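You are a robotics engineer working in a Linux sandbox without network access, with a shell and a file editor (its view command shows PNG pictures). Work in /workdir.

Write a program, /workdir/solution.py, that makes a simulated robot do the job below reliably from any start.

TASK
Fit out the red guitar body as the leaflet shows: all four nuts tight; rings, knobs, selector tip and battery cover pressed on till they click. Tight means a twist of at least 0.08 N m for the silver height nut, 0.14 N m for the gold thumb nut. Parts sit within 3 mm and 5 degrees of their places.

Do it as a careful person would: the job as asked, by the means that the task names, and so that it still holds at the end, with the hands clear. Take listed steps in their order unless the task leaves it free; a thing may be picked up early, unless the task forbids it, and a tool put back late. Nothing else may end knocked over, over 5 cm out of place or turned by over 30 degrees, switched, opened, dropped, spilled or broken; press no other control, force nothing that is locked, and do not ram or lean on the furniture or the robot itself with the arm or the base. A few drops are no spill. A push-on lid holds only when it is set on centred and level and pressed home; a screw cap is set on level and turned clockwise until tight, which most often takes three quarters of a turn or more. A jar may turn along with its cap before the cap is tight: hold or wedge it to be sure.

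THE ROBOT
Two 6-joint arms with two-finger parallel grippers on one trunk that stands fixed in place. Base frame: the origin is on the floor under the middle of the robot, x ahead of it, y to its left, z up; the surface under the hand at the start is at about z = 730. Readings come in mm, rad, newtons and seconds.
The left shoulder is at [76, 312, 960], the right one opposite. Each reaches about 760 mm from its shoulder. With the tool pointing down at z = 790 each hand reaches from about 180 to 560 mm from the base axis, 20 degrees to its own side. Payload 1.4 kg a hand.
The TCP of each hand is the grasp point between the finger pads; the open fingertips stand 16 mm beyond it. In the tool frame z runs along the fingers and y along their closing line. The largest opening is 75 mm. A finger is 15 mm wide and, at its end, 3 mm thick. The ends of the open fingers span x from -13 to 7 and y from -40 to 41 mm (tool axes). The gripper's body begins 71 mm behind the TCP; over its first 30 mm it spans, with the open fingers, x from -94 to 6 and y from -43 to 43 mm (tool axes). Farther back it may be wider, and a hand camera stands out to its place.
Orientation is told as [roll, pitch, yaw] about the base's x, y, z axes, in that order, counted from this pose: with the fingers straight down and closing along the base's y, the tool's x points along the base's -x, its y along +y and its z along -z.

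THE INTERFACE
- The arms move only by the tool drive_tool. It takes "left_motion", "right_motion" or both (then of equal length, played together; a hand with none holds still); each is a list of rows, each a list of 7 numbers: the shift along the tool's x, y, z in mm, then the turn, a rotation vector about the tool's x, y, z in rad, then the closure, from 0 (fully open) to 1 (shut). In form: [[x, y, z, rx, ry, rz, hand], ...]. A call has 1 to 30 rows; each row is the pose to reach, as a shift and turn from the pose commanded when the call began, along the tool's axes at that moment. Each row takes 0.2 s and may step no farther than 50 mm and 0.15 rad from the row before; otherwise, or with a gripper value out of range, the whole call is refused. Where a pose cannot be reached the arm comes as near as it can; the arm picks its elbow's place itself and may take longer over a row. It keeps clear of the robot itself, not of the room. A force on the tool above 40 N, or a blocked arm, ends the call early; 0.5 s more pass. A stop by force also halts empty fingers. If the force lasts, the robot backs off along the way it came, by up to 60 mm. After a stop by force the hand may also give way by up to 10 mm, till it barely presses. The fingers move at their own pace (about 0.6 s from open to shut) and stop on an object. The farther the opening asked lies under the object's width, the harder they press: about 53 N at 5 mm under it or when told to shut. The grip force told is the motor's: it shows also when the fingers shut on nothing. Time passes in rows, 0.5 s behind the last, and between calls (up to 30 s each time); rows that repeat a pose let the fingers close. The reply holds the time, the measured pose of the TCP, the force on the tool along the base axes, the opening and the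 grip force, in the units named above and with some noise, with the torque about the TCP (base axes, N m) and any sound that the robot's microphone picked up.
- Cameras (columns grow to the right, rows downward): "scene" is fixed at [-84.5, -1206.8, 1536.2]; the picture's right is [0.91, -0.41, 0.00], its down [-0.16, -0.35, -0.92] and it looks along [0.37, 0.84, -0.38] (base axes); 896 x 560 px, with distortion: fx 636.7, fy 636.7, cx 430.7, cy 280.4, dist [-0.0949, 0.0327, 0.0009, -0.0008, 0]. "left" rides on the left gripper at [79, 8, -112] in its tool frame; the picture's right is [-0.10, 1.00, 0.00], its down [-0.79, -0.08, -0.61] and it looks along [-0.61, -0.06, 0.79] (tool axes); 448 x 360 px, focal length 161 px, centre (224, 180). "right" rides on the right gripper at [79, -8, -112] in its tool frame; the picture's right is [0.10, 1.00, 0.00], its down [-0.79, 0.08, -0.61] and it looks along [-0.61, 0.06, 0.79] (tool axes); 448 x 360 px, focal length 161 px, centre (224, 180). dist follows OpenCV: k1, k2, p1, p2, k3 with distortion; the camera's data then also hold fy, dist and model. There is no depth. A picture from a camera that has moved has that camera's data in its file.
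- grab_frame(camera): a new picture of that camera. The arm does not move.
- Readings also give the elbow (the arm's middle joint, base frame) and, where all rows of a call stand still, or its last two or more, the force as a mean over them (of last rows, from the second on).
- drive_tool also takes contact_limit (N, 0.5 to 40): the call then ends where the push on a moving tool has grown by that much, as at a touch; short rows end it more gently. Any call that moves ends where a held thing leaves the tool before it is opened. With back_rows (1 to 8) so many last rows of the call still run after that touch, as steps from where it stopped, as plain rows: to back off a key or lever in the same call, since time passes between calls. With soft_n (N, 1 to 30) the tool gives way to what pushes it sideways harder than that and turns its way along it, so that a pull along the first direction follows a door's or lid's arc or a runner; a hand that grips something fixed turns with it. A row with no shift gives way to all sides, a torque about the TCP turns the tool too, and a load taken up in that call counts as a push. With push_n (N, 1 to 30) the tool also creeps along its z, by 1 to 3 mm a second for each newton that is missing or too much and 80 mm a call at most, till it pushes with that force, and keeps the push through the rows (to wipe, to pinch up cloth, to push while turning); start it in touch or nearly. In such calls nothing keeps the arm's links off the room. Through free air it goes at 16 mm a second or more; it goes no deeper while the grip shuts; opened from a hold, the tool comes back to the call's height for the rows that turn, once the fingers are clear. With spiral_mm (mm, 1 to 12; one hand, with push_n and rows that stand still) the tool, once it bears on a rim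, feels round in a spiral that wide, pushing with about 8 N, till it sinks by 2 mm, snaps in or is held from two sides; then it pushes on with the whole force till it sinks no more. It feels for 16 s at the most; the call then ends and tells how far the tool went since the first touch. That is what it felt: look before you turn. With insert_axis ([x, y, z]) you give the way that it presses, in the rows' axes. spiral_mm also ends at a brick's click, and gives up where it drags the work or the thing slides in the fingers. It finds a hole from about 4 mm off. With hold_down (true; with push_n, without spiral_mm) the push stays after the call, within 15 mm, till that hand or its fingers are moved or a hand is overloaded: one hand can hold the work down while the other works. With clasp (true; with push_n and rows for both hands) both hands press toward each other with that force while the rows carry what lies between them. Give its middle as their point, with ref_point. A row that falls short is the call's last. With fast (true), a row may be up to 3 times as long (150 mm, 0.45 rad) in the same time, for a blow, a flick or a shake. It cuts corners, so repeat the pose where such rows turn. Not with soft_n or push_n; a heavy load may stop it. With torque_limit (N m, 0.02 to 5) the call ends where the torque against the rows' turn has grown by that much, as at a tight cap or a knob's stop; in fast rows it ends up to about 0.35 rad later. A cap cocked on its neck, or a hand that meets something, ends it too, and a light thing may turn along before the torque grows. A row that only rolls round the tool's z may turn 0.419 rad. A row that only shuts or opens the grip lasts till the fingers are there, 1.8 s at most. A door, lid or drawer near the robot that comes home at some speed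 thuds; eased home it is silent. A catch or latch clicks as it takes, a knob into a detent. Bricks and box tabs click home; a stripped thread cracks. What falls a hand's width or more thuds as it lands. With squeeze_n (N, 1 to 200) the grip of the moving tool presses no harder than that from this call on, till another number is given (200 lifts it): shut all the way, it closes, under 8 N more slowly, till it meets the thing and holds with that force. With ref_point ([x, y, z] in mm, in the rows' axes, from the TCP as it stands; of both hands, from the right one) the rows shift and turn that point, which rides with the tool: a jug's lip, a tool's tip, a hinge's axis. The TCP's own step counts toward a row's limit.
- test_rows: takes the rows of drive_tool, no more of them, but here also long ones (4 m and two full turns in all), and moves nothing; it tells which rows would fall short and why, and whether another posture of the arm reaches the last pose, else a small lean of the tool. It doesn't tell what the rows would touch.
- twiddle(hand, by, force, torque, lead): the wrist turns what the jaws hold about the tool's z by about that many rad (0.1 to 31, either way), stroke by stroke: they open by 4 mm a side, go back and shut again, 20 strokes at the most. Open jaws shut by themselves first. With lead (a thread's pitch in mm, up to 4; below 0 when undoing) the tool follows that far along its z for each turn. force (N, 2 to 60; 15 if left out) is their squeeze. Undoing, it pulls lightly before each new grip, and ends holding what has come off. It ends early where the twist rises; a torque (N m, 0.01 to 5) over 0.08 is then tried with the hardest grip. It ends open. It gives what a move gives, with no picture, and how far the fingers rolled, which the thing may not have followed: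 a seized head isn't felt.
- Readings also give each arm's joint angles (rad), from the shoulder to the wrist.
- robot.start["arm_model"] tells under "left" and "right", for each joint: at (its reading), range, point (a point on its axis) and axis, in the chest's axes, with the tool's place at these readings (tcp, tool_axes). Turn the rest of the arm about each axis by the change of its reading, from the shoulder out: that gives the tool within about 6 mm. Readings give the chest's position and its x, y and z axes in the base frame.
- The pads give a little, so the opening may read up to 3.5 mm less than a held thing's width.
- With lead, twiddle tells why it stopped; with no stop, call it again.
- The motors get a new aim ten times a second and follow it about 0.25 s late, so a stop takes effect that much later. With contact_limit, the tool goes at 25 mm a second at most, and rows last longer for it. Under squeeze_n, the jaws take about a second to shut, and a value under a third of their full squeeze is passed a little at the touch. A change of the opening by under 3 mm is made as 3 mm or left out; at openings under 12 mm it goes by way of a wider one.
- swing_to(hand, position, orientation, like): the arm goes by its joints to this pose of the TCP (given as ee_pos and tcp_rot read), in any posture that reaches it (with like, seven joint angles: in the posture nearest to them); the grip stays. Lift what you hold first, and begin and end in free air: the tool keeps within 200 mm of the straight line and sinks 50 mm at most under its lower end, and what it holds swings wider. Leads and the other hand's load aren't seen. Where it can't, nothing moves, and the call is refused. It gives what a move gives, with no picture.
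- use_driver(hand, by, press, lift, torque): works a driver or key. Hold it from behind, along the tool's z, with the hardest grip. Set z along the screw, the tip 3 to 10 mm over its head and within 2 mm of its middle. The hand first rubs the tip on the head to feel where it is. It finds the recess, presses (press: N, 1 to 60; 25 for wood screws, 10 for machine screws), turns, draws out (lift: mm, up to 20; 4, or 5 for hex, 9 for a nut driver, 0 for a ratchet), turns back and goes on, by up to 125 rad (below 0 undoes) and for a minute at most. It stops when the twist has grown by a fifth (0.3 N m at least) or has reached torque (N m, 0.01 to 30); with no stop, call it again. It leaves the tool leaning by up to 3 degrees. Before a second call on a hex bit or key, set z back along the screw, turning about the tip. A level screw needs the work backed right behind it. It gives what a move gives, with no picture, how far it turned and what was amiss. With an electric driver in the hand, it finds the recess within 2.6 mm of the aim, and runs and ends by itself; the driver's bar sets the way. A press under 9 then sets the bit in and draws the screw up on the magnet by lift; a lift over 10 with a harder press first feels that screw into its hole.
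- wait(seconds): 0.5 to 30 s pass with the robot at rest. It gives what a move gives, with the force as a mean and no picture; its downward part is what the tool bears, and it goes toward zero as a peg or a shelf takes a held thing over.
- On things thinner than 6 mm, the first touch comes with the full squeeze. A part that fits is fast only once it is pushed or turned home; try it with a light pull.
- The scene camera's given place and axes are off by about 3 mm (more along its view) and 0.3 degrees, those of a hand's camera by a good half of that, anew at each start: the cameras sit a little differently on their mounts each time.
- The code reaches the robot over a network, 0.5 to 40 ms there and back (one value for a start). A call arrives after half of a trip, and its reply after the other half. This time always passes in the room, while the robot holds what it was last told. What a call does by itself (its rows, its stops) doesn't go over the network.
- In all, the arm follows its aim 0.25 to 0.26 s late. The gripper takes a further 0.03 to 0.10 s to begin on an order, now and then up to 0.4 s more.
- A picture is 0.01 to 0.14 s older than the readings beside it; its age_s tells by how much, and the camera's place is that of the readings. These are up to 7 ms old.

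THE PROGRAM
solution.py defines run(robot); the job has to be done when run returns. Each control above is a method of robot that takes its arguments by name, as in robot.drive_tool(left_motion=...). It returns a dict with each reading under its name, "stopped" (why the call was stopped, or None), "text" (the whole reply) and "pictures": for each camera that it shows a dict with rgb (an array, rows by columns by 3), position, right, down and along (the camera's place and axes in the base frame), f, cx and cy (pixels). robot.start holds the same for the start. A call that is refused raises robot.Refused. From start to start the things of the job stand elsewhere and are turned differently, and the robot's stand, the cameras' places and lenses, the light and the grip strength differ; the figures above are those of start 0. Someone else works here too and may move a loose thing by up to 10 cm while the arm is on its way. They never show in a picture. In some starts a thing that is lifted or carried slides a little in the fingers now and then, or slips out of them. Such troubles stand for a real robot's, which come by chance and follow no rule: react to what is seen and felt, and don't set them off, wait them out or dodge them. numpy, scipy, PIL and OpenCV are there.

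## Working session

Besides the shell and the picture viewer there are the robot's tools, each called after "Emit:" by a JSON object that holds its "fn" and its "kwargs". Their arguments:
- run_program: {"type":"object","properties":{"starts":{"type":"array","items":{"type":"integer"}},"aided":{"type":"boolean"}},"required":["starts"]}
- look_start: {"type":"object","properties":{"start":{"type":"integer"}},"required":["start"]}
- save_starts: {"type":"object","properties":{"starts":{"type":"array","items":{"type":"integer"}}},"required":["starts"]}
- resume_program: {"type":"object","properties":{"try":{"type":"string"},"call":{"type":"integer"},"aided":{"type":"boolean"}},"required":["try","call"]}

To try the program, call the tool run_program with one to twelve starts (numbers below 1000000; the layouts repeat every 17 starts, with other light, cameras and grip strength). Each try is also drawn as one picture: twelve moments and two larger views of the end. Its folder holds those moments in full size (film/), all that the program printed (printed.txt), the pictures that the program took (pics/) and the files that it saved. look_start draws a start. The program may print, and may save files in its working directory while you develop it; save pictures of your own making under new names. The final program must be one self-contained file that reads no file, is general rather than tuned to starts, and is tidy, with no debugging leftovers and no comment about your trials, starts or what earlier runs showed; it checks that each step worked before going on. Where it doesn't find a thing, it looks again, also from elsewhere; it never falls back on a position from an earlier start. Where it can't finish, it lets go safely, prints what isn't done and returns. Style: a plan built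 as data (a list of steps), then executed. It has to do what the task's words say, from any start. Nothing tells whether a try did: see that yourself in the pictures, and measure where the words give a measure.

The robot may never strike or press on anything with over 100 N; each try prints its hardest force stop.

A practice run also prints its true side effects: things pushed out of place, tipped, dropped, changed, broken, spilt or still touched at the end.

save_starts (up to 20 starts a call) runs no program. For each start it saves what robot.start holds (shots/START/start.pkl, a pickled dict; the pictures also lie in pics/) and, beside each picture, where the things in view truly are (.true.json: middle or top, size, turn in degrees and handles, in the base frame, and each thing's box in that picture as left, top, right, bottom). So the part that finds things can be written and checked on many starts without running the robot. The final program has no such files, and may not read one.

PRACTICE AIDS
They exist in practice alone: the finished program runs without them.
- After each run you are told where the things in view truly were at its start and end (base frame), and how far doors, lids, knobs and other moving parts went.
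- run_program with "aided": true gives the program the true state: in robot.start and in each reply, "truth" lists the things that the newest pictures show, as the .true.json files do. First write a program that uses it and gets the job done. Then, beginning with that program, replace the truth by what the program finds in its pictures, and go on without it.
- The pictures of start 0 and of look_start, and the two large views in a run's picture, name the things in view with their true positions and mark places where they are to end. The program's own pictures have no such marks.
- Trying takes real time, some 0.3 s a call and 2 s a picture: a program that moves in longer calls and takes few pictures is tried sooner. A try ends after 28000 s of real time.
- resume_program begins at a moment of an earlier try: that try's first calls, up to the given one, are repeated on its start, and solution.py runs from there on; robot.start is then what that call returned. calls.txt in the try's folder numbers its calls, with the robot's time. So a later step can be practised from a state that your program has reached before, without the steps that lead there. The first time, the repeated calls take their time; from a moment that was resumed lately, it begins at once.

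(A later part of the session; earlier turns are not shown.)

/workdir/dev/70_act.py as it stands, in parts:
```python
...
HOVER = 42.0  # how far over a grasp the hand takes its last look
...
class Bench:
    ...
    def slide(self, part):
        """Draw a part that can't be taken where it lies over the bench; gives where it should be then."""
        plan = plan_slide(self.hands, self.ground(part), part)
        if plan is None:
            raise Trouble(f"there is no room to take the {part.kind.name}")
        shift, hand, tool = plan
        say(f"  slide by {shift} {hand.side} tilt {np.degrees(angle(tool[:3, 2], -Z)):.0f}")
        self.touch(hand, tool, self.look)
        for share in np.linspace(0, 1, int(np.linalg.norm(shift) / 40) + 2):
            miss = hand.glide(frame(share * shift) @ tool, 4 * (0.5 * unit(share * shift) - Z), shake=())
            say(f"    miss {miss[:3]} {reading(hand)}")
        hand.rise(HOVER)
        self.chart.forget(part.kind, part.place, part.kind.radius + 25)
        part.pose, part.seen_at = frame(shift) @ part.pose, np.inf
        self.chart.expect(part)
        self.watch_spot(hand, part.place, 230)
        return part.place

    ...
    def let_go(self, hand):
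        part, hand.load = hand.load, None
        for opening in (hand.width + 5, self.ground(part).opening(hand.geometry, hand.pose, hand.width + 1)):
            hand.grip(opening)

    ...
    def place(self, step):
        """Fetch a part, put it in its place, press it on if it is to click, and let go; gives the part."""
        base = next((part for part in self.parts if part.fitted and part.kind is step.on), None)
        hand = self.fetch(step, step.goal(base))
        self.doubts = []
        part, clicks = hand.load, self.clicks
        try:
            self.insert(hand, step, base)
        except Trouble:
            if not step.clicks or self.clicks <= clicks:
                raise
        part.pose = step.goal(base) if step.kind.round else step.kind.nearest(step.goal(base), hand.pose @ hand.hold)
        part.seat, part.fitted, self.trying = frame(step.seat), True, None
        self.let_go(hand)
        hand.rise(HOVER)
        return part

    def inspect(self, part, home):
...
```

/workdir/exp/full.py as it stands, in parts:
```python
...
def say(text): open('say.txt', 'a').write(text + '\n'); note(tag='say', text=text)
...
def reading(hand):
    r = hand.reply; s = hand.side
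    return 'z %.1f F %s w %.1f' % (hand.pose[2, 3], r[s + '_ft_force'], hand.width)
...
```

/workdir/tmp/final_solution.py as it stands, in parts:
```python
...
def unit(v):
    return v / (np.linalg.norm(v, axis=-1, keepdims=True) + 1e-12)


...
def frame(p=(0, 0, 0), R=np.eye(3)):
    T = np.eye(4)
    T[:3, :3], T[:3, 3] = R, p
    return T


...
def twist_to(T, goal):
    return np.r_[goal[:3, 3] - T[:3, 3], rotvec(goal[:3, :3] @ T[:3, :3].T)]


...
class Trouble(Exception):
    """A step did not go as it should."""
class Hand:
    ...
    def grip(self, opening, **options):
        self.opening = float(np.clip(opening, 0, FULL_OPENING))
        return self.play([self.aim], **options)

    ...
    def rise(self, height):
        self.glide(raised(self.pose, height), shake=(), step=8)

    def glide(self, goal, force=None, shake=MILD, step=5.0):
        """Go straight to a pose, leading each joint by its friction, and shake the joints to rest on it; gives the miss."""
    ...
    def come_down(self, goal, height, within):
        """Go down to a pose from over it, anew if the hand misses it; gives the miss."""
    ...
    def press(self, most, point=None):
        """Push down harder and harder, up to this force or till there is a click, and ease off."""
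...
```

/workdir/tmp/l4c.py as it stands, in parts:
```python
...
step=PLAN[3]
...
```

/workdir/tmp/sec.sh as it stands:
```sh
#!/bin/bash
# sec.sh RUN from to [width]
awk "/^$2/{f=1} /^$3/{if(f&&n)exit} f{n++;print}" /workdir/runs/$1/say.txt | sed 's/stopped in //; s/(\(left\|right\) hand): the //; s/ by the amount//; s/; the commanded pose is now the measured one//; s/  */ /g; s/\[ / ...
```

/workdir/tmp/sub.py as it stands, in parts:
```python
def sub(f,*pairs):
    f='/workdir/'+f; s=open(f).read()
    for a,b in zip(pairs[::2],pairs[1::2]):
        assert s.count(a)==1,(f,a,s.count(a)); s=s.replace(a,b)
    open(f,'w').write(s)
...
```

```bash
cd /workdir && sed -n 278,372p dev/70_act.py
```

```text
    def refit_load(self, hand, view):
        """Bring the hold up to date with a picture; gives how far the load has moved in the fingers."""
        part, start, R = hand.load, view.tool @ hand.hold, view.tool[:3, :3]
        sight = unit(start[:3, 3] - view.eye)
        cov = in_axes(R, spread([1.2, 0.5, 1.2], [0.01, 0.02, 0.015]))
        cov[:3, :3] -= 0.9 * np.outer(cov[:3, :3] @ sight, cov[:3, :3] @ sight) / (sight @ cov[:3, :3] @ sight)
        result = fit([view], part.kind.shape, start, cov, (4, 3, 2), view.tool @ hand.grasp)
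        likeness, steps = Likeness(part.kind, [view], start[:3, 3]), RANDOM.normal(size=(300, 2))
        slid = evolve(likeness, Rotation.from_rotvec(steps[:, :1] * 0.15 * R[:, 1]).as_matrix() @ start[:3, :3],
                      start[:3, 3] + steps[:, 1:] * 4 * Z, [1.5 * Z], [0.06 * R[:, 1]], (1.2, 1.2, 0.5, 0.5, 0.5))
        other = fit([view], part.kind.shape, slid, cov, (2, 2))
        gain = likeness.of(other.pose) - likeness.of(result.pose)
        if gain > 0.15 and other.score > result.score + 0.08 and other.found > 1.2 * result.found:
            result, hand.grasp = other, inv(view.tool) @ other.pose
        moved = apart(start, result.pose, part.kind.radius)
        note(tag="load", twist=twist_to(hand.hold, inv(view.tool) @ result.pose), score=result.score, pose=result.pose, view=view.pose, kind=part.kind.name)
        if result.score > 0.3:
            hand.hold = inv(view.tool) @ result.pose
        part.pose = view.tool @ hand.hold
        say(f"    load {result.score:.2f} found {result.found:.0f}/{other.found:.0f} value {likeness.of(result.pose):.2f} gain {gain:.2f} moved {moved:.1f} {against_truth(hand, part)}")
        return moved

    def put(self, hand, target, drop=4):
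        """Set the load down on the bench, aslant if it has to be and will fall upright."""
        part = hand.load
        kind, ground = part.kind, self.ground(part)
        spot = np.r_[target[:2, 3], ground.height(target[:2, 3])]
        slants = np.linspace(-1, 1, 17) * kind.topple * (target[2, 2] > 0.9)
        turns = [target @ alike @ frame(R=rot(slant * hand.hold[1, :3])) for slant in slants for alike in kind.alike]
        tools = np.array([resting(kind, T[:3, :3], spot) for T in turns]) @ inv(hand.hold)
        cost, lift = pose_costs(hand, ground, tools, hand.width, drop, spare=0.02)
        cost += 5 * np.abs(slants).repeat(len(kind.alike))
        if not np.isfinite(cost.min()):
            raise Trouble(f"the {kind.name} can't be set down in this hold")
        tool = raised(tools[cost.argmin()], lift[cost.argmin()])
        hand.travel(raised(tool, HOVER), 3)
        self.watch(hand, part)
        if self.ground(part).height(apply(tool @ hand.hold, kind.skin)[:, :2]).max() > spot[2] + 1:
            raise Trouble(f"the place to set the {kind.name} down was taken")
        self.trying = tool
        hand.settle(raised(tool, 14), 2.5)
        miss = hand.glide(tool)
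        say(f"  put at {spot} tilt {np.degrees(angle(tool[:3, 2], -Z)):.0f} slant {np.degrees(slants[cost.argmin() // len(kind.alike)]):.0f} lift {lift[cost.argmin()]:.1f} miss {miss[:3]}")
        if miss[2] > 6:
            hand.rise(HOVER)
            raise Trouble(f"something was in the way of setting the {kind.name} down")
        part.pose, part.seen_at, self.trying = resting(kind, target[:3, :3], spot), np.inf, None
        self.let_go(hand)
        self.set_down += [part.pose] * kind.plain
        self.chart.expect(part)
        hand.rise(HOVER)
        self.watch(hand)
        return spot

    def let_go(self, hand):
        part, hand.load = hand.load, None
        for opening in (hand.width + 5, self.ground(part).opening(hand.geometry, hand.pose, hand.width + 1)):
            hand.grip(opening)

    def fetch(self, step, goal):
        """Take a part in a hold in which it can be fitted, setting it down between holds if need be; gives the hand."""
        near = None
        for moves in range(7):
            part, move = self.sight(step, goal, near, MOVE_COST * (1 + moves))
            self.pick(part, move)
            if move.final:
                return move.hand
            near = self.put(move.hand, move.target)
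        raise Trouble(f"no good hold of the {step.kind.name} was found")

    def recover(self):
        """After a trouble, rise clear, and set a part that is still held down on the bench."""
        hand = self.busy
        hand.relax()
        self.loosen(1.5, 1.5)
        if hand.load and hand.width < 1:
            say("  lost the load")
            self.parts.remove(hand.load)
            hand.load = None
        elif self.trying is not None:
            self.failed.append(self.trying)
        place, self.trying = hand.pose[:3, 3], None
        if hand.load is None and hand.opening == 0:
            hand.grip(hand.width + 2 * LEAST_ROOM, squeeze_n=200)
        with contextlib.suppress(Trouble):
            hand.rise(max(-hand.headroom(hand.pose), 5))
        if hand.load is None:
            self.watch_spot(hand, [*place[:2], BOARD_Z - BODY_Z], 230)
            return
        self.refit_load(hand, self.look(hand))
        kind = hand.load.kind
        targets = self.ground(hand.load).rests(kind, hand.geometry.body, kind.lies)
        targets = sorted(targets, key=lambda T: np.linalg.norm(T[:3, 3] - place) - 300 * T[2, 2])
        for drop, target in itertools.product((4, 15), targets):
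```

```bash
cd /workdir && ls runs/032_start162/ && grep -n "pop" runs/032_start162/say.txt | cut -c1-220 | head; tmp/sec.sh 032_start162 "ring" "battery" 200 | head -70
```

```text
calls.txt
film
film.png
log.pkl
pics
printed.txt
say.txt
solution.py
386:    heard: pop
ring t 1957 call 874 real 1382 cpu 111
 seen [1.71] [0.77] [-433.2 163.9 -37.1] T9 err [-0.5 1. -1.1] trueT 10
 plan 15.4 take 3.3 onward 3.0 stops 42
 seen [1.65, 1.08] [0.77, 0.75] [-432.6 162.8 -35.3] T10 err [0. -0.1 0.7] trueT 10
 left tilt 45 final False opening 70 miss [0.6 -0.3 0.3]
 width 50.7 of 52.0
 load 0.56 found 111/20 value -0.22 gain -0.01 moved 0.5 err [-0.4 -0.1 0.8] trueT 10
 put at [-246. -96. -36.] tilt 45 slant -0 lift 0.0 miss [0.1 0.3 1. ]
 seen [1.56] [0.72] [-327.8 138.3 -32. ] T0 err [-0.2 0.4 -1. ] trueT 1
 plan 9.7 take 3.1 onward 3.0 stops 0
 seen [1.53, 1.37] [0.72, 0.75] [-327.7 138. -32. ] T0 err [-0.1 0.1 -1. ] trueT 1
 left tilt 23 final True opening 70 miss [0.1 0.3 -0.3]
 width 50.7 of 52.0
 load 0.65 found 173/174 value 0.52 gain -0.00 moved 0.9 err [-0.1 0.3 -0.3] trueT 1
 fitting at tilt 22 lift 0.5
 load 0.68 found 184/184 value 0.64 gain -0.00 moved 0.6 err [1.1 -0.2 1. ] trueT 1
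 base 0.61 [-29.2 -1.2 -0.5]
 load 0.69 found 186/187 value 0.84 gain -0.00 moved 0.4 err [0.2 -0.2 0.9] trueT 0
 base 0.62 [-29.1 -0.9 -0.6]
 dab 0 aim [0. 0.] top 11.6 landed [0.7 -0.6 11.5] now [-0.3 -0.5 5.2]
 press 14 z 20.4 F [0.8, 0.0, 9.8] w 50.7 strain [0.1 7.8 4.7 5.4 -1.7 0.1]
 press 20 z 20.1 F [-0.4, -0.5, 16.7] w 50.7 strain [0.1 11.2 6.7 7.8 -2.4 0.2]
 press 26 z 20.1 F [-1.3, 1.6, 21.3] w 50.7 strain [0.2 14.5 8.6 9.7 -3.1 0.3]
 press 32 z 16.0 F [1.6, 0.1, 26.6] w 50.7 strain [0.2 17.8 10.5 11.3 -3.7 0.3]
 eased z 19.7 F [2.6, -1.6, 1.7] w 50.7
 load 0.71 found 192/193 value 0.90 gain -0.00 moved 0.1 err [0.9 0.1 0.8] trueT 1
 base 0.62 [-29.1 -0.4 -1.1]
 dab 1 aim [-0.2 0.5] top 11.6 landed [0.1 0.6 11.3] now [0.8 -0.4 4.3]
 press 14 z 20.9 F [0.0, 0.1, 10.1] w 50.7 strain [0.1 7.8 4.7 5.3 -1.3 0.1]
 press 20 z 20.5 F [-1.1, 0.3, 16.5] w 50.7 strain [0.1 11.2 6.6 7.3 -1.9 0.1]
 press 26 z 19.3 F [-0.3, 1.3, 21.8] w 50.7 strain [0.2 14.5 8.5 9.1 -2.3 0.2]
 heard: snap
 press 32 z 14.9 F [0.9, 0.8, 26.2] w 50.7 strain [0.2 17.7 10.4 10.6 -2.9 0.3]
 eased z 19.3 F [-1.7, 2.1, 1.4] w 50.7
 heard: pop
ring t 2118 call 945 real 1506 cpu 127
 seen [1.41] [0.76] [-245.6 -96.5 -32. ] T0 err [0.1 -0.4 0. ] trueT 0
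 plan 6.4 take 1.7 onward 4.4 stops 0
 seen [1.42, 1.37] [0.76, 0.77] [-245.7 -96.6 -32. ] T0 err [-0. -0.5 0. ] trueT 0
 left tilt 15 final True opening 70 miss [-0.1 -0.2 1.2]
 width 50.7 of 52.0
 load 0.67 found 191/191 value 0.73 gain -0.00 moved 0.8 err [-0.1 -0.7 -0.2] trueT 0
 fitting at tilt 15 lift 0.0
 load 0.69 found 197/198 value 0.53 gain -0.00 moved 0.5 err [1.1 0.3 1. ] trueT 1
 base 0.63 [46.8 0.8 -2.1]
 load 0.69 found 197/197 value 1.03 gain -0.00 moved 0.2 err [1.2 0.2 0.9] trueT 0
 base 0.55 [46. -1.8 0.1]
 dab 0 aim [0. 0.] top 11.6 landed [0.4 0.3 10.8] now [1.9 1.2 1.7]
 press 14 z 21.4 F [4.0, -2.9, 12.6] w 50.7 strain [0.1 8.6 4.6 1.7 0. 0. ]
 press 20 z 21.2 F [-2.2, 1.4, 17.6] w 50.7 strain [0.2 12.2 6.5 2.5 0. 0.1]
 heard: snap
 press 26 z 19.4 F [-0.5, 0.3, 23.7] w 50.7 strain [0.2 15.8 8.4 2.8 -0. 0.1]
 eased z 19.7 F [-1.8, 1.0, 1.6] w 50.7
```

```bash
cd /workdir && sed -n 258,278p dev/70_act.py && cat tmp/sub.py && cat exp/full.py && cat b.sh && cat exp/rec.py | head -120
```

```text
    def pick(self, part, move):
        hand, self.trying = move.hand, move.tool
        hand.opening = self.ground(part).opening(hand.geometry, move.tool, move.width)
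        miss = hand.come_down(move.tool, 20, 1.5)
        say(f"  {hand.side} tilt {np.degrees(angle(move.tool[:3, 2], -Z)):.0f} final {move.final} opening {hand.opening:.0f} miss {miss[:3]}")
        if np.linalg.norm(miss) > 4:
            raise Trouble(f"the fingers did not get round the {part.kind.name}")
        hand.grip(0, squeeze_n=200)
        say(f"  width {hand.width} of {move.width}")
        if not -3.6 < hand.width - move.width < 2.5 or hand.width < 1:
            raise Trouble(f"the {part.kind.name} did not lie between the fingers as planned")
        hand.load, hand.hold = part, inv(move.tool) @ part.pose
        hand.hold[::2, 3] = (inv(hand.pose) @ part.pose)[::2, 3]
        hand.grasp = hand.hold
        self.set_down = [T for T in self.set_down if np.linalg.norm(T[:3, 3] - part.place) > 45]
        self.chart.forget(part.kind, part.place, part.kind.radius + 25)
        hand.rise(35)
        self.trying = None
        self.refit_load(hand, self.look(hand))

def sub(f,*pairs):
    f='/workdir/'+f; s=open(f).read()
    for a,b in zip(pairs[::2],pairs[1::2]):
        assert s.count(a)==1,(f,a,s.count(a)); s=s.replace(a,b)
    open(f,'w').write(s)
def between(f,a,b,new):
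    f='/workdir/'+f; s=open(f).read(); assert s.count(a)==1,(f,a,s.count(a)); i=s.index(a); j=s.index(b,i) if b else len(s)
    open(f,'w').write(s[:i]+new+s[j:])
CAP = 4200; T0 = time.time(); real_run = run; BENCH = []
_init = Bench.__init__
def _new(self, robot): _init(self, robot); BENCH.append(self)
Bench.__init__ = _new
NAMES = {'black guitar pickup': BLACK_PICKUP, 'silver guitar pickup': SILVER_PICKUP, 'silver guitar bridge': BRIDGE, 'gold tailpiece': TAILPIECE, 'silver control plate': PLATE, 'pickup selector': SELECTOR, 'blue preamp battery': BATTERY, 'cream pickup ring': RING, 'silver height nut': HEIGHT_NUT, 'gold thumb nut': THUMB_NUT, 'black control knob': KNOB, 'orange selector tip': TIP, 'black battery cover': COVER}
def say(text): open('say.txt', 'a').write(text + '\n'); note(tag='say', text=text)
def extra(text): return ' | '.join(l for l in text.split('\n') if not l.startswith(('left_', 'right_', 'chest', 'head', 't:', 'left joints', 'right joints', 'truth')))[:300]
def reading(hand):
    r = hand.reply; s = hand.side
    return 'z %.1f F %s w %.1f' % (hand.pose[2, 3], r[s + '_ft_force'], hand.width)
def _true(hand, part):
    b = hand.geometry.body; B = frame([1.35, .9, 0]) @ inv(frame([467 + 50 * round((b[0, 3] - 467) / 50), 42 + 50 * round((b[1, 3] - 42) / 50), 778], rot(-np.pi / 2 * Z)))
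    ts = [(apply(B, t['centre']), t) for t in hand.robot.truth or [] if NAMES.get(t['name']) is part.kind]
    return min(ts, key=lambda a: np.linalg.norm(a[0] - part.place)) if ts else (None, None)
def against_truth(hand, part):
    p, t = _true(hand, part)
    return '' if t is None else 'err %s trueT %s' % (part.place - p, t.get('tilt'))
def truth_only(hand, part):
    if not hand.robot.start.get('truth'): return ''
    p, t = _true(hand, part)
    return '' if t is None else 'true %s yaw %s T %s' % (p, t['yaw'], t.get('tilt'))
def known_parts(bench):
    seen = SEEN; dump(None, bench.hands)
    h = bench.hands[0]; keep = h.robot.truth; h.robot.truth = list(seen.values()); out = []
    for p in bench.parts:
        q, t = _true(h, p)
        if t is not None and np.linalg.norm(q - p.place) > 8: out.append('%s off %.0f' % (p.kind.name, np.linalg.norm(q - p.place)))
    h.robot.truth = keep
    return 'body %s known %d %s' % (h.geometry.body[:2, 3], len(bench.parts), out)
def run(robot):
    robot = Rec(robot)
    try: real_run(robot)
    except Exception: say(traceback.format_exc()); print('CRASH')
    except TimeUp: say('TIME UP'); print('TIME UP')
    say('end t %.0f call %d real %.0f cpu %.0f' % (robot.t, robot.n, time.time() - T0, time.process_time()))
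    dump(robot, BENCH[0].hands)
def last_stroke():
    e = [e for e in LOG if e['call'] == 'drive_tool'][-1]; r = e['reply']; side = 'left' if 'left_motion' in e['args'] else 'right'
    return 'Tz %s F %s' % (r[side + '_wrist_torque'][2], r[side + '_ft_force'])
def last_stop():
    for e in list(LOG)[::-1][:14]:
        if e['call'] == 'drive_tool' and (e['reply']['stopped'] or 'out of reach' in e['reply']['text']): return extra(e['reply']['text'])
    return ''
FAILED, BUGS = [], []
_do_step = do_step
def do_step(bench, step):
    robot = bench.hands[0].robot
    say(f"{step.kind.name} t {robot.t:.0f} call {robot.n} real {time.time() - T0:.0f} cpu {time.process_time():.0f}"); dump(robot, bench.hands)
    if step.on in FAILED: return
    try: return _do_step(bench, step)
    except Trouble as error: say(f'  FAILED {error}'); print('FAILED', step.kind.name)
    except Exception:
        say('  BUG ' + traceback.format_exc()[-700:]); print('BUG', step.kind.name); BUGS.append(1)
        if len(BUGS) > 1: raise
        with contextlib.suppress(Trouble): bench.recover()
    FAILED.append(step.kind)
#!/bin/bash
cd /workdir && python3 build.py exp/rec.py exp/full.py ${1:+exp/$1.py} && python3 -c "exec(open('solution.py').read())"


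import pickle, time, traceback, collections
LOG = collections.deque(maxlen=40); SEEN = {}; OUT = []
np.set_printoptions(suppress=True, precision=1, linewidth=200)
class TimeUp(BaseException): pass
def record(entry):
    if not OUT: OUT.append(open('log.pkl', 'wb'))
    LOG.append(entry); pickle.dump(entry, OUT[0])
class Rec:
    "records every call"
    def __init__(s, robot):
        s.r, s.start, s.Refused, s.n, s.truth, s.t = robot, robot.start, robot.Refused, 0, robot.start.get('truth'), 0
        record(dict(call='start', start=robot.start))
    def __getattr__(s, name):
        def call(**kw):
            if time.time() - T0 > CAP: raise TimeUp
            rep = getattr(s.r, name)(**kw); s.n += 1; s.t = rep.get('t', s.t)
            if rep.get('truth'): s.truth = rep['truth']
            keep = dict(rep)
            if name == 'grab_frame':
                for t in rep.get('truth') or []: SEEN[(t['name'], tuple(np.round(np.array(t['centre']) / 8)))] = t
            else: keep.pop('truth', None)
            if keep.get('pictures'): keep['pictures'] = {c: {**p, 'rgb': cv2.imencode('.png', np.ascontiguousarray(p['rgb']), [cv2.IMWRITE_PNG_COMPRESSION, 1])[1]} for c, p in keep['pictures'].items()}
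            record(dict(n=s.n, call=name, args=kw, reply=keep))
            return rep
        return call
def note(**kw):
    if kw.get('tag') == 'text':
        if 'heard' in kw['text']: say('    ' + kw['text'][kw['text'].index('heard'):][:60])
    elif kw.get('tag') == 'view': kw['view'].n = BENCH[0].hands[0].robot.n
    else: record(dict(call='note', **kw))
def dump(robot, hands):
    record(dict(call='geo', geo={h.side: {k: v for k, v in h.geometry.__dict__.items() if k != 'chain'} for h in hands})); OUT[0].flush()
```

```bash
cd /workdir && cat dev/55_plan.py
```

```text
# ---------------------------------------------------------------- planning grasps

PEGS = [(-180, 9), (-145, -121), (3, -98), (89, -115), (171, 102), (35, 100), (-122, 131)]
STANDS = [(247, -45, 16, 0), (322, -50, 8, 0)]  # x, y, radius, top
STOPS = [(330, 0), (350, 120), (350, -120), (400, 230), (400, -230), (430, 340), (430, -340)]  # in the base frame
NEAREST = 295.0  # nothing is set down nearer to the robot than this
EASY_REACH = 560.0  # so far from a shoulder, a part can be taken however it is turned
MOVE_COST = 5.0
HOPELESS = 18.0  # a grasp that costs more is not tried
LEAST_ROOM = 4.5  # how far each finger has to stand off a part before it closes
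GRAZE = 1.5  # how far a grasp may eat into the margins if there is no better one
NUT_ROOM = 6.0  # how far each finger stands off a nut between strokes


class Ground:
    """The height of whatever the hand must keep off, as a map, and the tool poses that have failed."""

    CELL, CORNER, SIZE = 1.5, np.array([-690.0, -480.0]), (920, 560)

    def __init__(self, parts, failed=()):
        self.failed = failed
        self.map = np.full(self.SIZE[::-1], TABLE_Z - BODY_Z, np.float32)
        self.add(BOARD, BOARD_Z - BODY_Z)
        self.add(OUTLINE, 0)
        for body in (body for hollow in HOLLOWS for body in hollow.solids):
            self.add(body.corners[:, :2], body.corners[:, 2].min(), np.minimum)
        self.add_parts(part for part in parts if part.fitted)
        self.bearing = cv2.erode(self.map, np.ones((3, 3), np.uint8))
        self.add_parts(part for part in parts if not part.fitted)
        for a, b in zip(OUTLINE, np.roll(OUTLINE, -1, 0)):
            self.add(np.vstack([circle(2.5, *a, 8), circle(2.5, *b, 8)]), 0)
        for body in POSTS.solids:
            self.add(body.corners[:, :2], body.corners[:, 2].max())
        for x, y, r, top in [(x, y, 7.5, -13) for x, y in PEGS] + STANDS:
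            self.add(circle(r, x, y), top)
        for y in range(LEAFLET_Y - 10, 300, 5):
            self.add(rectangle(2 * LEAFLET_X, 200, 0, y + 100), (y - LEAFLET_Y) * LEAFLET_SLOPE)
        self.maps = np.array([cv2.dilate(self.map, cv2.getStructuringElement(cv2.MORPH_ELLIPSE, (n, n))) + margin
                              for n, margin in ((5, 1.5), (3, 0.8), (13, 4.0), (7, 0.8))])

    def cells(self, xy):
        return np.clip(((xy - self.CORNER) / self.CELL).round(), 0, np.subtract(self.SIZE, 1)).astype(np.int32)

    def add(self, points, top, merge=np.maximum):
        cells = cv2.convexHull(self.cells(points))[:, 0]
        (i, j), (k, m) = cells.min(0), cells.max(0) + 1
        window = self.map[j:m, i:k]
        inside = cv2.fillPoly(np.zeros(window.shape, np.uint8), [cells - [i, j]], 1) > 0
        window[inside] = merge(window[inside], top)

    def add_parts(self, parts):
        for part in parts:
            for body in part.kind.shape.solids:
                points = apply(part.pose, body.corners)
                self.add(points[:, :2], points[:, 2].max())

    def height(self, xy):
        cells = self.cells(xy)
        return self.map[cells[..., 1], cells[..., 0]]

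    def floor(self, xy):
        """The height that surely bears a thing at these places."""
        cells = self.cells(xy)
        return self.bearing[cells[..., 1], cells[..., 0]]

    def clearance(self, geometry, poses, width):
        """How far each pose of a hand that is open so wide stays above everything: with scant and with ample margins."""
        points = hand_at(width, geometry.mount[1, 3]) @ poses[:, :3, :3].transpose(0, 2, 1) + poses[:, None, :3, 3]
        i, j = self.cells(points[..., :2]).transpose(2, 0, 1)
        return np.array([(points[..., 2] - self.maps[HAND_TIP + ample, j, i]).min(1) for ample in (0, 2)])

    def opening(self, geometry, tool, width):
        """The widest useful opening round a part for which there is room."""
        widths = np.minimum(width + 2 * np.linspace(LEAST_ROOM, 9, 4), FULL_OPENING)
        above = np.minimum(self.clearance(geometry, np.array([tool] * len(widths)), widths)[0], 0)
        return widths[np.minimum.accumulate(above) >= above[0] - 0.3].max()

    def ways(self, points, shoulders):
        """For each cell, how far a thing with these points about its middle has to be slid to get to a shoulder."""
        n = int(np.abs(points[:, :2]).max() / self.CELL) + 1
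        outline = cv2.convexHull((points[:, :2] / self.CELL + n).round().astype(np.int32))
        stencil = cv2.fillPoly(np.zeros((2 * n + 1,) * 2, np.uint8), [outline], 1)
        free = cv2.dilate(self.map, cv2.erode(stencil, None)) < points[:, 2].min() + 2
        xy = np.stack(np.meshgrid(*map(np.arange, self.SIZE)), -1) * self.CELL + self.CORNER
        way = np.minimum(np.min([np.linalg.norm(xy - shoulder[:2], axis=2) for shoulder in shoulders], 0), EASY_REACH)
        reached = way < EASY_REACH
        for _ in range(600):
            way += self.CELL * ~reached
            reached |= cv2.dilate((reached & free).view(np.uint8), None) > 0
        return way

    def rests(self, kind, body, ups):
        """Poses with one of these axes up in which a part could be set down on the board, clear of all and near the robot."""
        room = cv2.distanceTransform((self.map == BOARD_Z - BODY_Z).astype(np.uint8), cv2.DIST_L2, 3) * self.CELL
        xy = np.stack(np.meshgrid(*[np.arange(0, n, 4) for n in self.SIZE]), -1).reshape(-1, 2) * self.CELL + self.CORNER
        ahead = apply(body, at_height(xy, 0))[:, :2]
        worth = np.where(ahead[:, 0] > NEAREST, 4 * np.minimum(room[::4, ::4].ravel(), kind.radius + 30), -np.inf)
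        for i in {(worth - np.linalg.norm(ahead - anchor, axis=1)).argmax() for anchor in STOPS}:
            for up in ups:
                for yaw in np.arange(0, 2 / kind.turns, 1 / 8) * np.pi if up[2] else np.arange(8) * np.pi / 4:
                    pose = resting(kind, rot(yaw * Z) @ turn_onto(up, Z), np.r_[xy[i], BOARD_Z - BODY_Z])
                    cells = self.cells(apply(pose, kind.shape.edges[:, :3])[:, :2])
                    if room[cells[:, 1], cells[:, 0]].min() > 6:
                        yield pose


def pose_costs(hand, ground, poses, width, drop=0.0, graze=GRAZE, spare=0.06, room=LEAST_ROOM, cant_limit=0.6):
    """What speaks against each tool pose (inf if it can't be taken), and how much higher it has to stay."""
    shape, T = poses.shape[:-2], poses.reshape(-1, 4, 4)
    width = np.broadcast_to(width, shape).ravel()
    cost, lift = np.full(len(T), np.inf), np.zeros(len(T))
    cant, tilt = np.abs(T[:, 2, 1]), np.arccos(np.clip(-T[:, 2, 2], -1, 1))
    i = np.flatnonzero((cant < cant_limit) & (tilt < 1.25))
    q = np.array([hand.geometry.rough_joints(frame(z * Z) @ T[i]) for z in (0, 30)])
    slack = hand.chain.room(q).min(0)
    i, elbow, slack = i[slack > spare], q[0, slack > spare, 2], slack[slack > spare]
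    openings = (width[i], np.minimum(width[i] + 2 * room, FULL_OPENING))
    scant, ample = np.min([ground.clearance(hand.geometry, T[i], w) for w in openings], 0)
    lift[i] = np.clip(-scant, 0, drop)
    short = np.maximum(-scant - drop, 0)
    total = 0.06 / np.minimum(slack, 0.3) + 1.5 * tilt[i] ** 2 + 6 * cant[i] ** 2 + 0.3 * lift[i] + 1.5 * short
    total += 5 * np.maximum(short - GRAZE, 0)
    total += 0.3 / (elbow - 0.3) ** 2  # a straight arm is hard to steer finely
    total += 0.3 / (1 + np.maximum(scant, 0)) + 0.4 * np.clip(-ample - lift[i], 0, 4)
    for F in ground.failed:
        turned = (1 - np.abs(T[i, :3, 1] @ F[:3, 1])) / 0.1 + (1 - T[i, :3, 2] @ F[:3, 2]) / 0.03
        total += 4 * np.exp(-((T[i, :3, 3] - F[:3, 3]) ** 2).sum(1) / 20 ** 2 - turned)
    cost[i] = np.where(short <= graze, total, np.inf)
    return cost.reshape(shape), lift.reshape(shape)


def squared(kind, pose):
    """The same pose, but a round part is spun so that its y lies level."""
    if not kind.round or abs(pose[2, 2]) > 0.9999:
        return pose
    y = unit(cross(Z, pose[:3, 2]))
    return frame(pose[:3, 3], np.c_[cross(y, pose[:3, 2]), y, pose[:3, 2]])


def grasp_costs(hands, ground, kind, pose, **limits):
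    """The cost of each hand's each grasp of a part at this pose, and the tool's pose for it."""
    g = kind.grasps
    T = (squared(kind, pose) @ kind.alike)[:, None] @ g.poses
    cost = np.array([pose_costs(hand, ground, T, g.width, **limits)[0] for hand in hands])
    return cost.min(1), T[cost.argmin(1), np.arange(len(g.cost))]


@dataclass
class Move:
    """One pick and place: the hand, the tool's pose at the part, the width of the hold, and where the part goes."""
    hand: "Hand"
    tool: np.ndarray
    width: float
    target: np.ndarray
    final: bool


def plan_move(hands, ground, part, step, goal, taker=None, move_cost=MOVE_COST):
    """The first move of the cheapest way to bring a part to its goal, with stops on the board if need be."""
    kind, g = part.kind, part.kind.grasps
    take, tools = grasp_costs(hands, ground, kind, part.pose, graze=2 * GRAZE)
    take = np.where(take < HOPELESS, take + g.cost, np.inf) + [[0 if taker in (None, hand) else 2] for hand in hands]
    leaning = np.arccos(np.clip(np.abs(g.poses[:, 2, 2]) if kind.two_sided else -g.poses[:, 2, 2], -1, 1))
    there = np.minimum(grasp_costs(hands, ground, kind, goal, drop=step.drop, graze=0.2)[0],
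                       grasp_costs(hands, ground, kind, goal, drop=step.drop, graze=2 * GRAZE, spare=0.02)[0] + 8)
    onward = np.where(g.final, 1.5 * there + g.cost + (18 if step.clicks else 9) * leaning ** 2, np.inf)
    if not np.isfinite(onward.min()):
        raise Trouble(f"the place of the {kind.name} is out of reach")
    ways = [(take + onward + (0 if part.upright else np.inf), None)]
    stops = []
    if np.isfinite(take.min()) and ways[0][0].min() > move_cost + 3:
        for pose in ground.rests(kind, hands[0].geometry.body, kind.rests):
            cost = grasp_costs(hands, ground, kind, pose)[0]
            aslant = np.min([cost[:, like] + 0.4 * abs(slant) for slant, like in kind.toppled.items()], 0)
            stops.append((pose, cost + g.cost, aslant if pose[2, 2] > 0.9 else cost + 3))
        between = np.full_like(onward, np.inf)
        for _ in range(4 if stops else 0):
            totals = np.array([put + (again + (np.minimum(onward, between) if pose[2, 2] > 0.9 else between)).min()
                               for pose, again, put in stops]) + move_cost
            between = totals.min(0)
            ways.append((take + between, totals.argmin(0)))
    cost, which = min(ways, key=lambda way: way[0].min())
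    say(f"    plan {cost.min():.1f} take {take.min():.1f} onward {onward.min():.1f} stops {len(stops)}")
    if not np.isfinite(cost.min()):
        return None
    h, j = np.unravel_index(cost.argmin(), cost.shape)
    return Move(hands[h], tools[h, j], g.width[j], goal if which is None else stops[which[h, j]][0], which is None)


def plan_stroke(hands, ground, nut):
    """The hand, the tool's first pose and the angle of the best stroke that turns a nut clockwise."""
    g, best = nut.kind.grasps, (np.inf, None)
    tools = (nut.seat @ nut.kind.alike[:ROUND])[::-1, None] @ g.poses
    for hand in hands:
        worst = cost = pose_costs(hand, ground, tools, g.width, graze=0.2, spare=0.08, room=NUT_ROOM)[0]
        for steps in range(1, ROUND // 2 + 1):
            worst = np.maximum(worst, np.roll(cost, -steps, 0))
            total = worst + 1.5 * g.cost + 12 / steps
            if total.min() < best[0]:
                best = (total.min(), (hand, tools[np.unravel_index(total.argmin(), total.shape)], 2 * np.pi * steps / ROUND))
    return best[1]


def top_of(part, side=np.zeros(3)):
    """A point on a part's top face, as near to its middle (shifted to this side) as may be."""
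    points, normals = apply(part.pose, part.kind.skin), unit(part.kind.facing) @ part.pose[2, :3]
    points = points[normals > normals.max() - 0.1]
    points = points[part.kind.shape.gap(apply(inv(part.pose), points + 6 * Z)) > 3]
    far = np.linalg.norm((points - part.place - side)[:, :2], axis=1)
    first = points[(far - 0.5 * points[:, 2]).argmin()]
    return points[np.linalg.norm(points - first, axis=1) < 6].mean(0)


def plan_touch(hands, ground, point, shift=np.zeros(3)):
    """The cost, the hand and the tool's pose with which shut fingers best touch a point and follow it by a shift."""
    best, tips = (np.inf, None, None), np.array([[-7.5, 0, 16], [0, 0, 16], [7, 0, 16]])
    way = np.array([frame(shift * share + Z) for share in np.linspace(0, 1, 5 if shift.any() else 1)])

    def costs(hand, tools, graze):
        return pose_costs(hand, ground, way[:, None] @ tools, 0.0, graze=graze, spare=0.01, room=0, cant_limit=0.9)[0].max(0)

    for hand in hands:
        tools = frame(R=DOWN)[None]
        for size, n in ((2.0, 3000), (0.25, 400), (0.1, 300), (0.04, 200)):
            tools = tools[np.arange(n) % len(tools)]
            R = Rotation.from_rotvec(RANDOM.normal(size=(n, 3)) * size * (np.arange(n) >= 10)[:, None]).as_matrix() @ tools[:, :3, :3]
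            tip = tips[(R[:, 2] @ tips.T + [0.5, 0, 0.5]).argmin(1)]
            tools[:, :3, :3], tools[:, :3, 3] = R, point - (R @ tip[..., None])[..., 0]
            tools = tools[np.argsort(costs(hand, tools, 40))[:10]]
        cost = costs(hand, tools, 2 * GRAZE)
        best = min(best, (cost.min(), hand, tools[cost.argmin()]), key=lambda entry: entry[0])
    return best


def plan_slide(hands, ground, part):
    """The shift, the hand and the tool's pose with which to slide a part that can't be taken where it lies; or None."""
    skin, heights = apply(part.pose, part.kind.skin), cv2.erode(ground.map, np.ones((3, 3), np.uint8))
    way_left, options, best = ground.ways(skin - part.place * [1, 1, 0], [hand.shoulder for hand in hands]), [], (np.inf, None)
    for length, heading in itertools.product((6, 11, 20, 40, 70, 150), np.arange(12) * np.pi / 6):
        shift = length * rot(heading * Z) @ X
        swept, end = skin + np.linspace(0, 1, 12)[1:, None, None] * shift, part.place + shift
        brink = min((end[:2] - TABLE.min(0)).min(), (TABLE.max(0) - end[:2]).min())
        if brink > 12 and (heights[tuple(ground.cells(swept[..., :2]).T[::-1])].T < swept[..., 2] + 2).all():
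            take = (grasp_costs(hands, ground, part.kind, frame(shift) @ part.pose)[0] + part.kind.grasps.cost).min()
            options.append((min(take, 10 + way_left[tuple(ground.cells(end[:2])[::-1])] / 15) + length / 60 + 40 / brink, shift))
    for cost, shift in sorted(options, key=lambda option: option[0]):
        for side in (0 * X, part.kind.radius * unit(shift)):
            if cost < best[0]:
                effort, hand, tool = plan_touch(hands, ground, top_of(part, side), shift)
                best = min(best, (cost + effort + 2 * side.any(), (shift, hand, tool)), key=lambda entry: entry[0])
    return best[1]
```

```bash
cd /workdir && cat > tmp/ed.py <<'EOF'
exec(open('/workdir/tmp/sub.py').read())
sub('dev/70_act.py',
'''        part.seat, part.fitted, self.trying = frame(step.seat), True, None
        self.let_go(hand)
        hand.rise(HOVER)
        return part
''',
'''        part.seat, self.trying, tool = frame(step.seat), None, hand.pose
        for _ in range(3):
            part.fitted = True
            self.let_go(hand)
            hand.rise(HOVER)
            if not step.clicks or self.clicks > clicks:
                return part
            say("  popped off")
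            hand.come_down(tool, 20, 1.5)
            hand.load, part.fitted = part, False
            hand.grip(0)
            hand.press(step.clicks)
        raise Trouble(f"the {part.kind.name} kept popping off")
''',
'''"""Fetch a part, put it in its place, press it on if it is to click, and let go; gives the part."""''',
'''"""Fetch a part, put it in its place, press it on till it clicks and stays on, and let go; gives the part."""''',
'''            miss = hand.glide(frame(share * shift) @ tool, 4 * (0.5 * unit(share * shift) - Z), shake=())
            say(f"    miss {miss[:3]} {reading(hand)}")
''',
'''            hand.glide(frame(share * shift) @ tool, 4 * (0.5 * unit(share * shift) - Z), shake=())
            say(f"    miss {twist_to(frame(share * shift) @ tool, hand.pose)[:3]} {reading(hand)}")
''')
EOF
python3 tmp/ed.py && ./b.sh && grep -n "def gold" -A8 dev/*.py | cut -c1-160; tail -2 tmp/net6.txt
```

```text
dev/30_fit.py:25:    def gold(self):
dev/30_fit.py-26-        """How much each spot of the labels has the colour of gold."""
dev/30_fit.py-27-        r, g, b = cv2.resize(self.pixels, None, fx=0.5, fy=0.5, interpolation=cv2.INTER_AREA).transpose(2, 0, 1)
dev/30_fit.py-28-        return np.clip((0.62 - (b + 8) / (g + 1)) / 0.2, 0, 1)
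dev/30_fit.py-29-
dev/30_fit.py-30-    def slopes(self, blur):
dev/30_fit.py-31-        """The structure tensor of the colours (xx, xy, yy), smoothed over so many pixels."""
dev/30_fit.py-32-        if blur not in self.tensors:
dev/30_fit.py-33-            dx, dy = (cv2.Sobel(self.pixels, -1, i, 1 - i, scale=0.125) for i in (1, 0))
5000 436s loss 0.2529 up 0.140 
10000 878s loss 0.2612 up 0.170 
```

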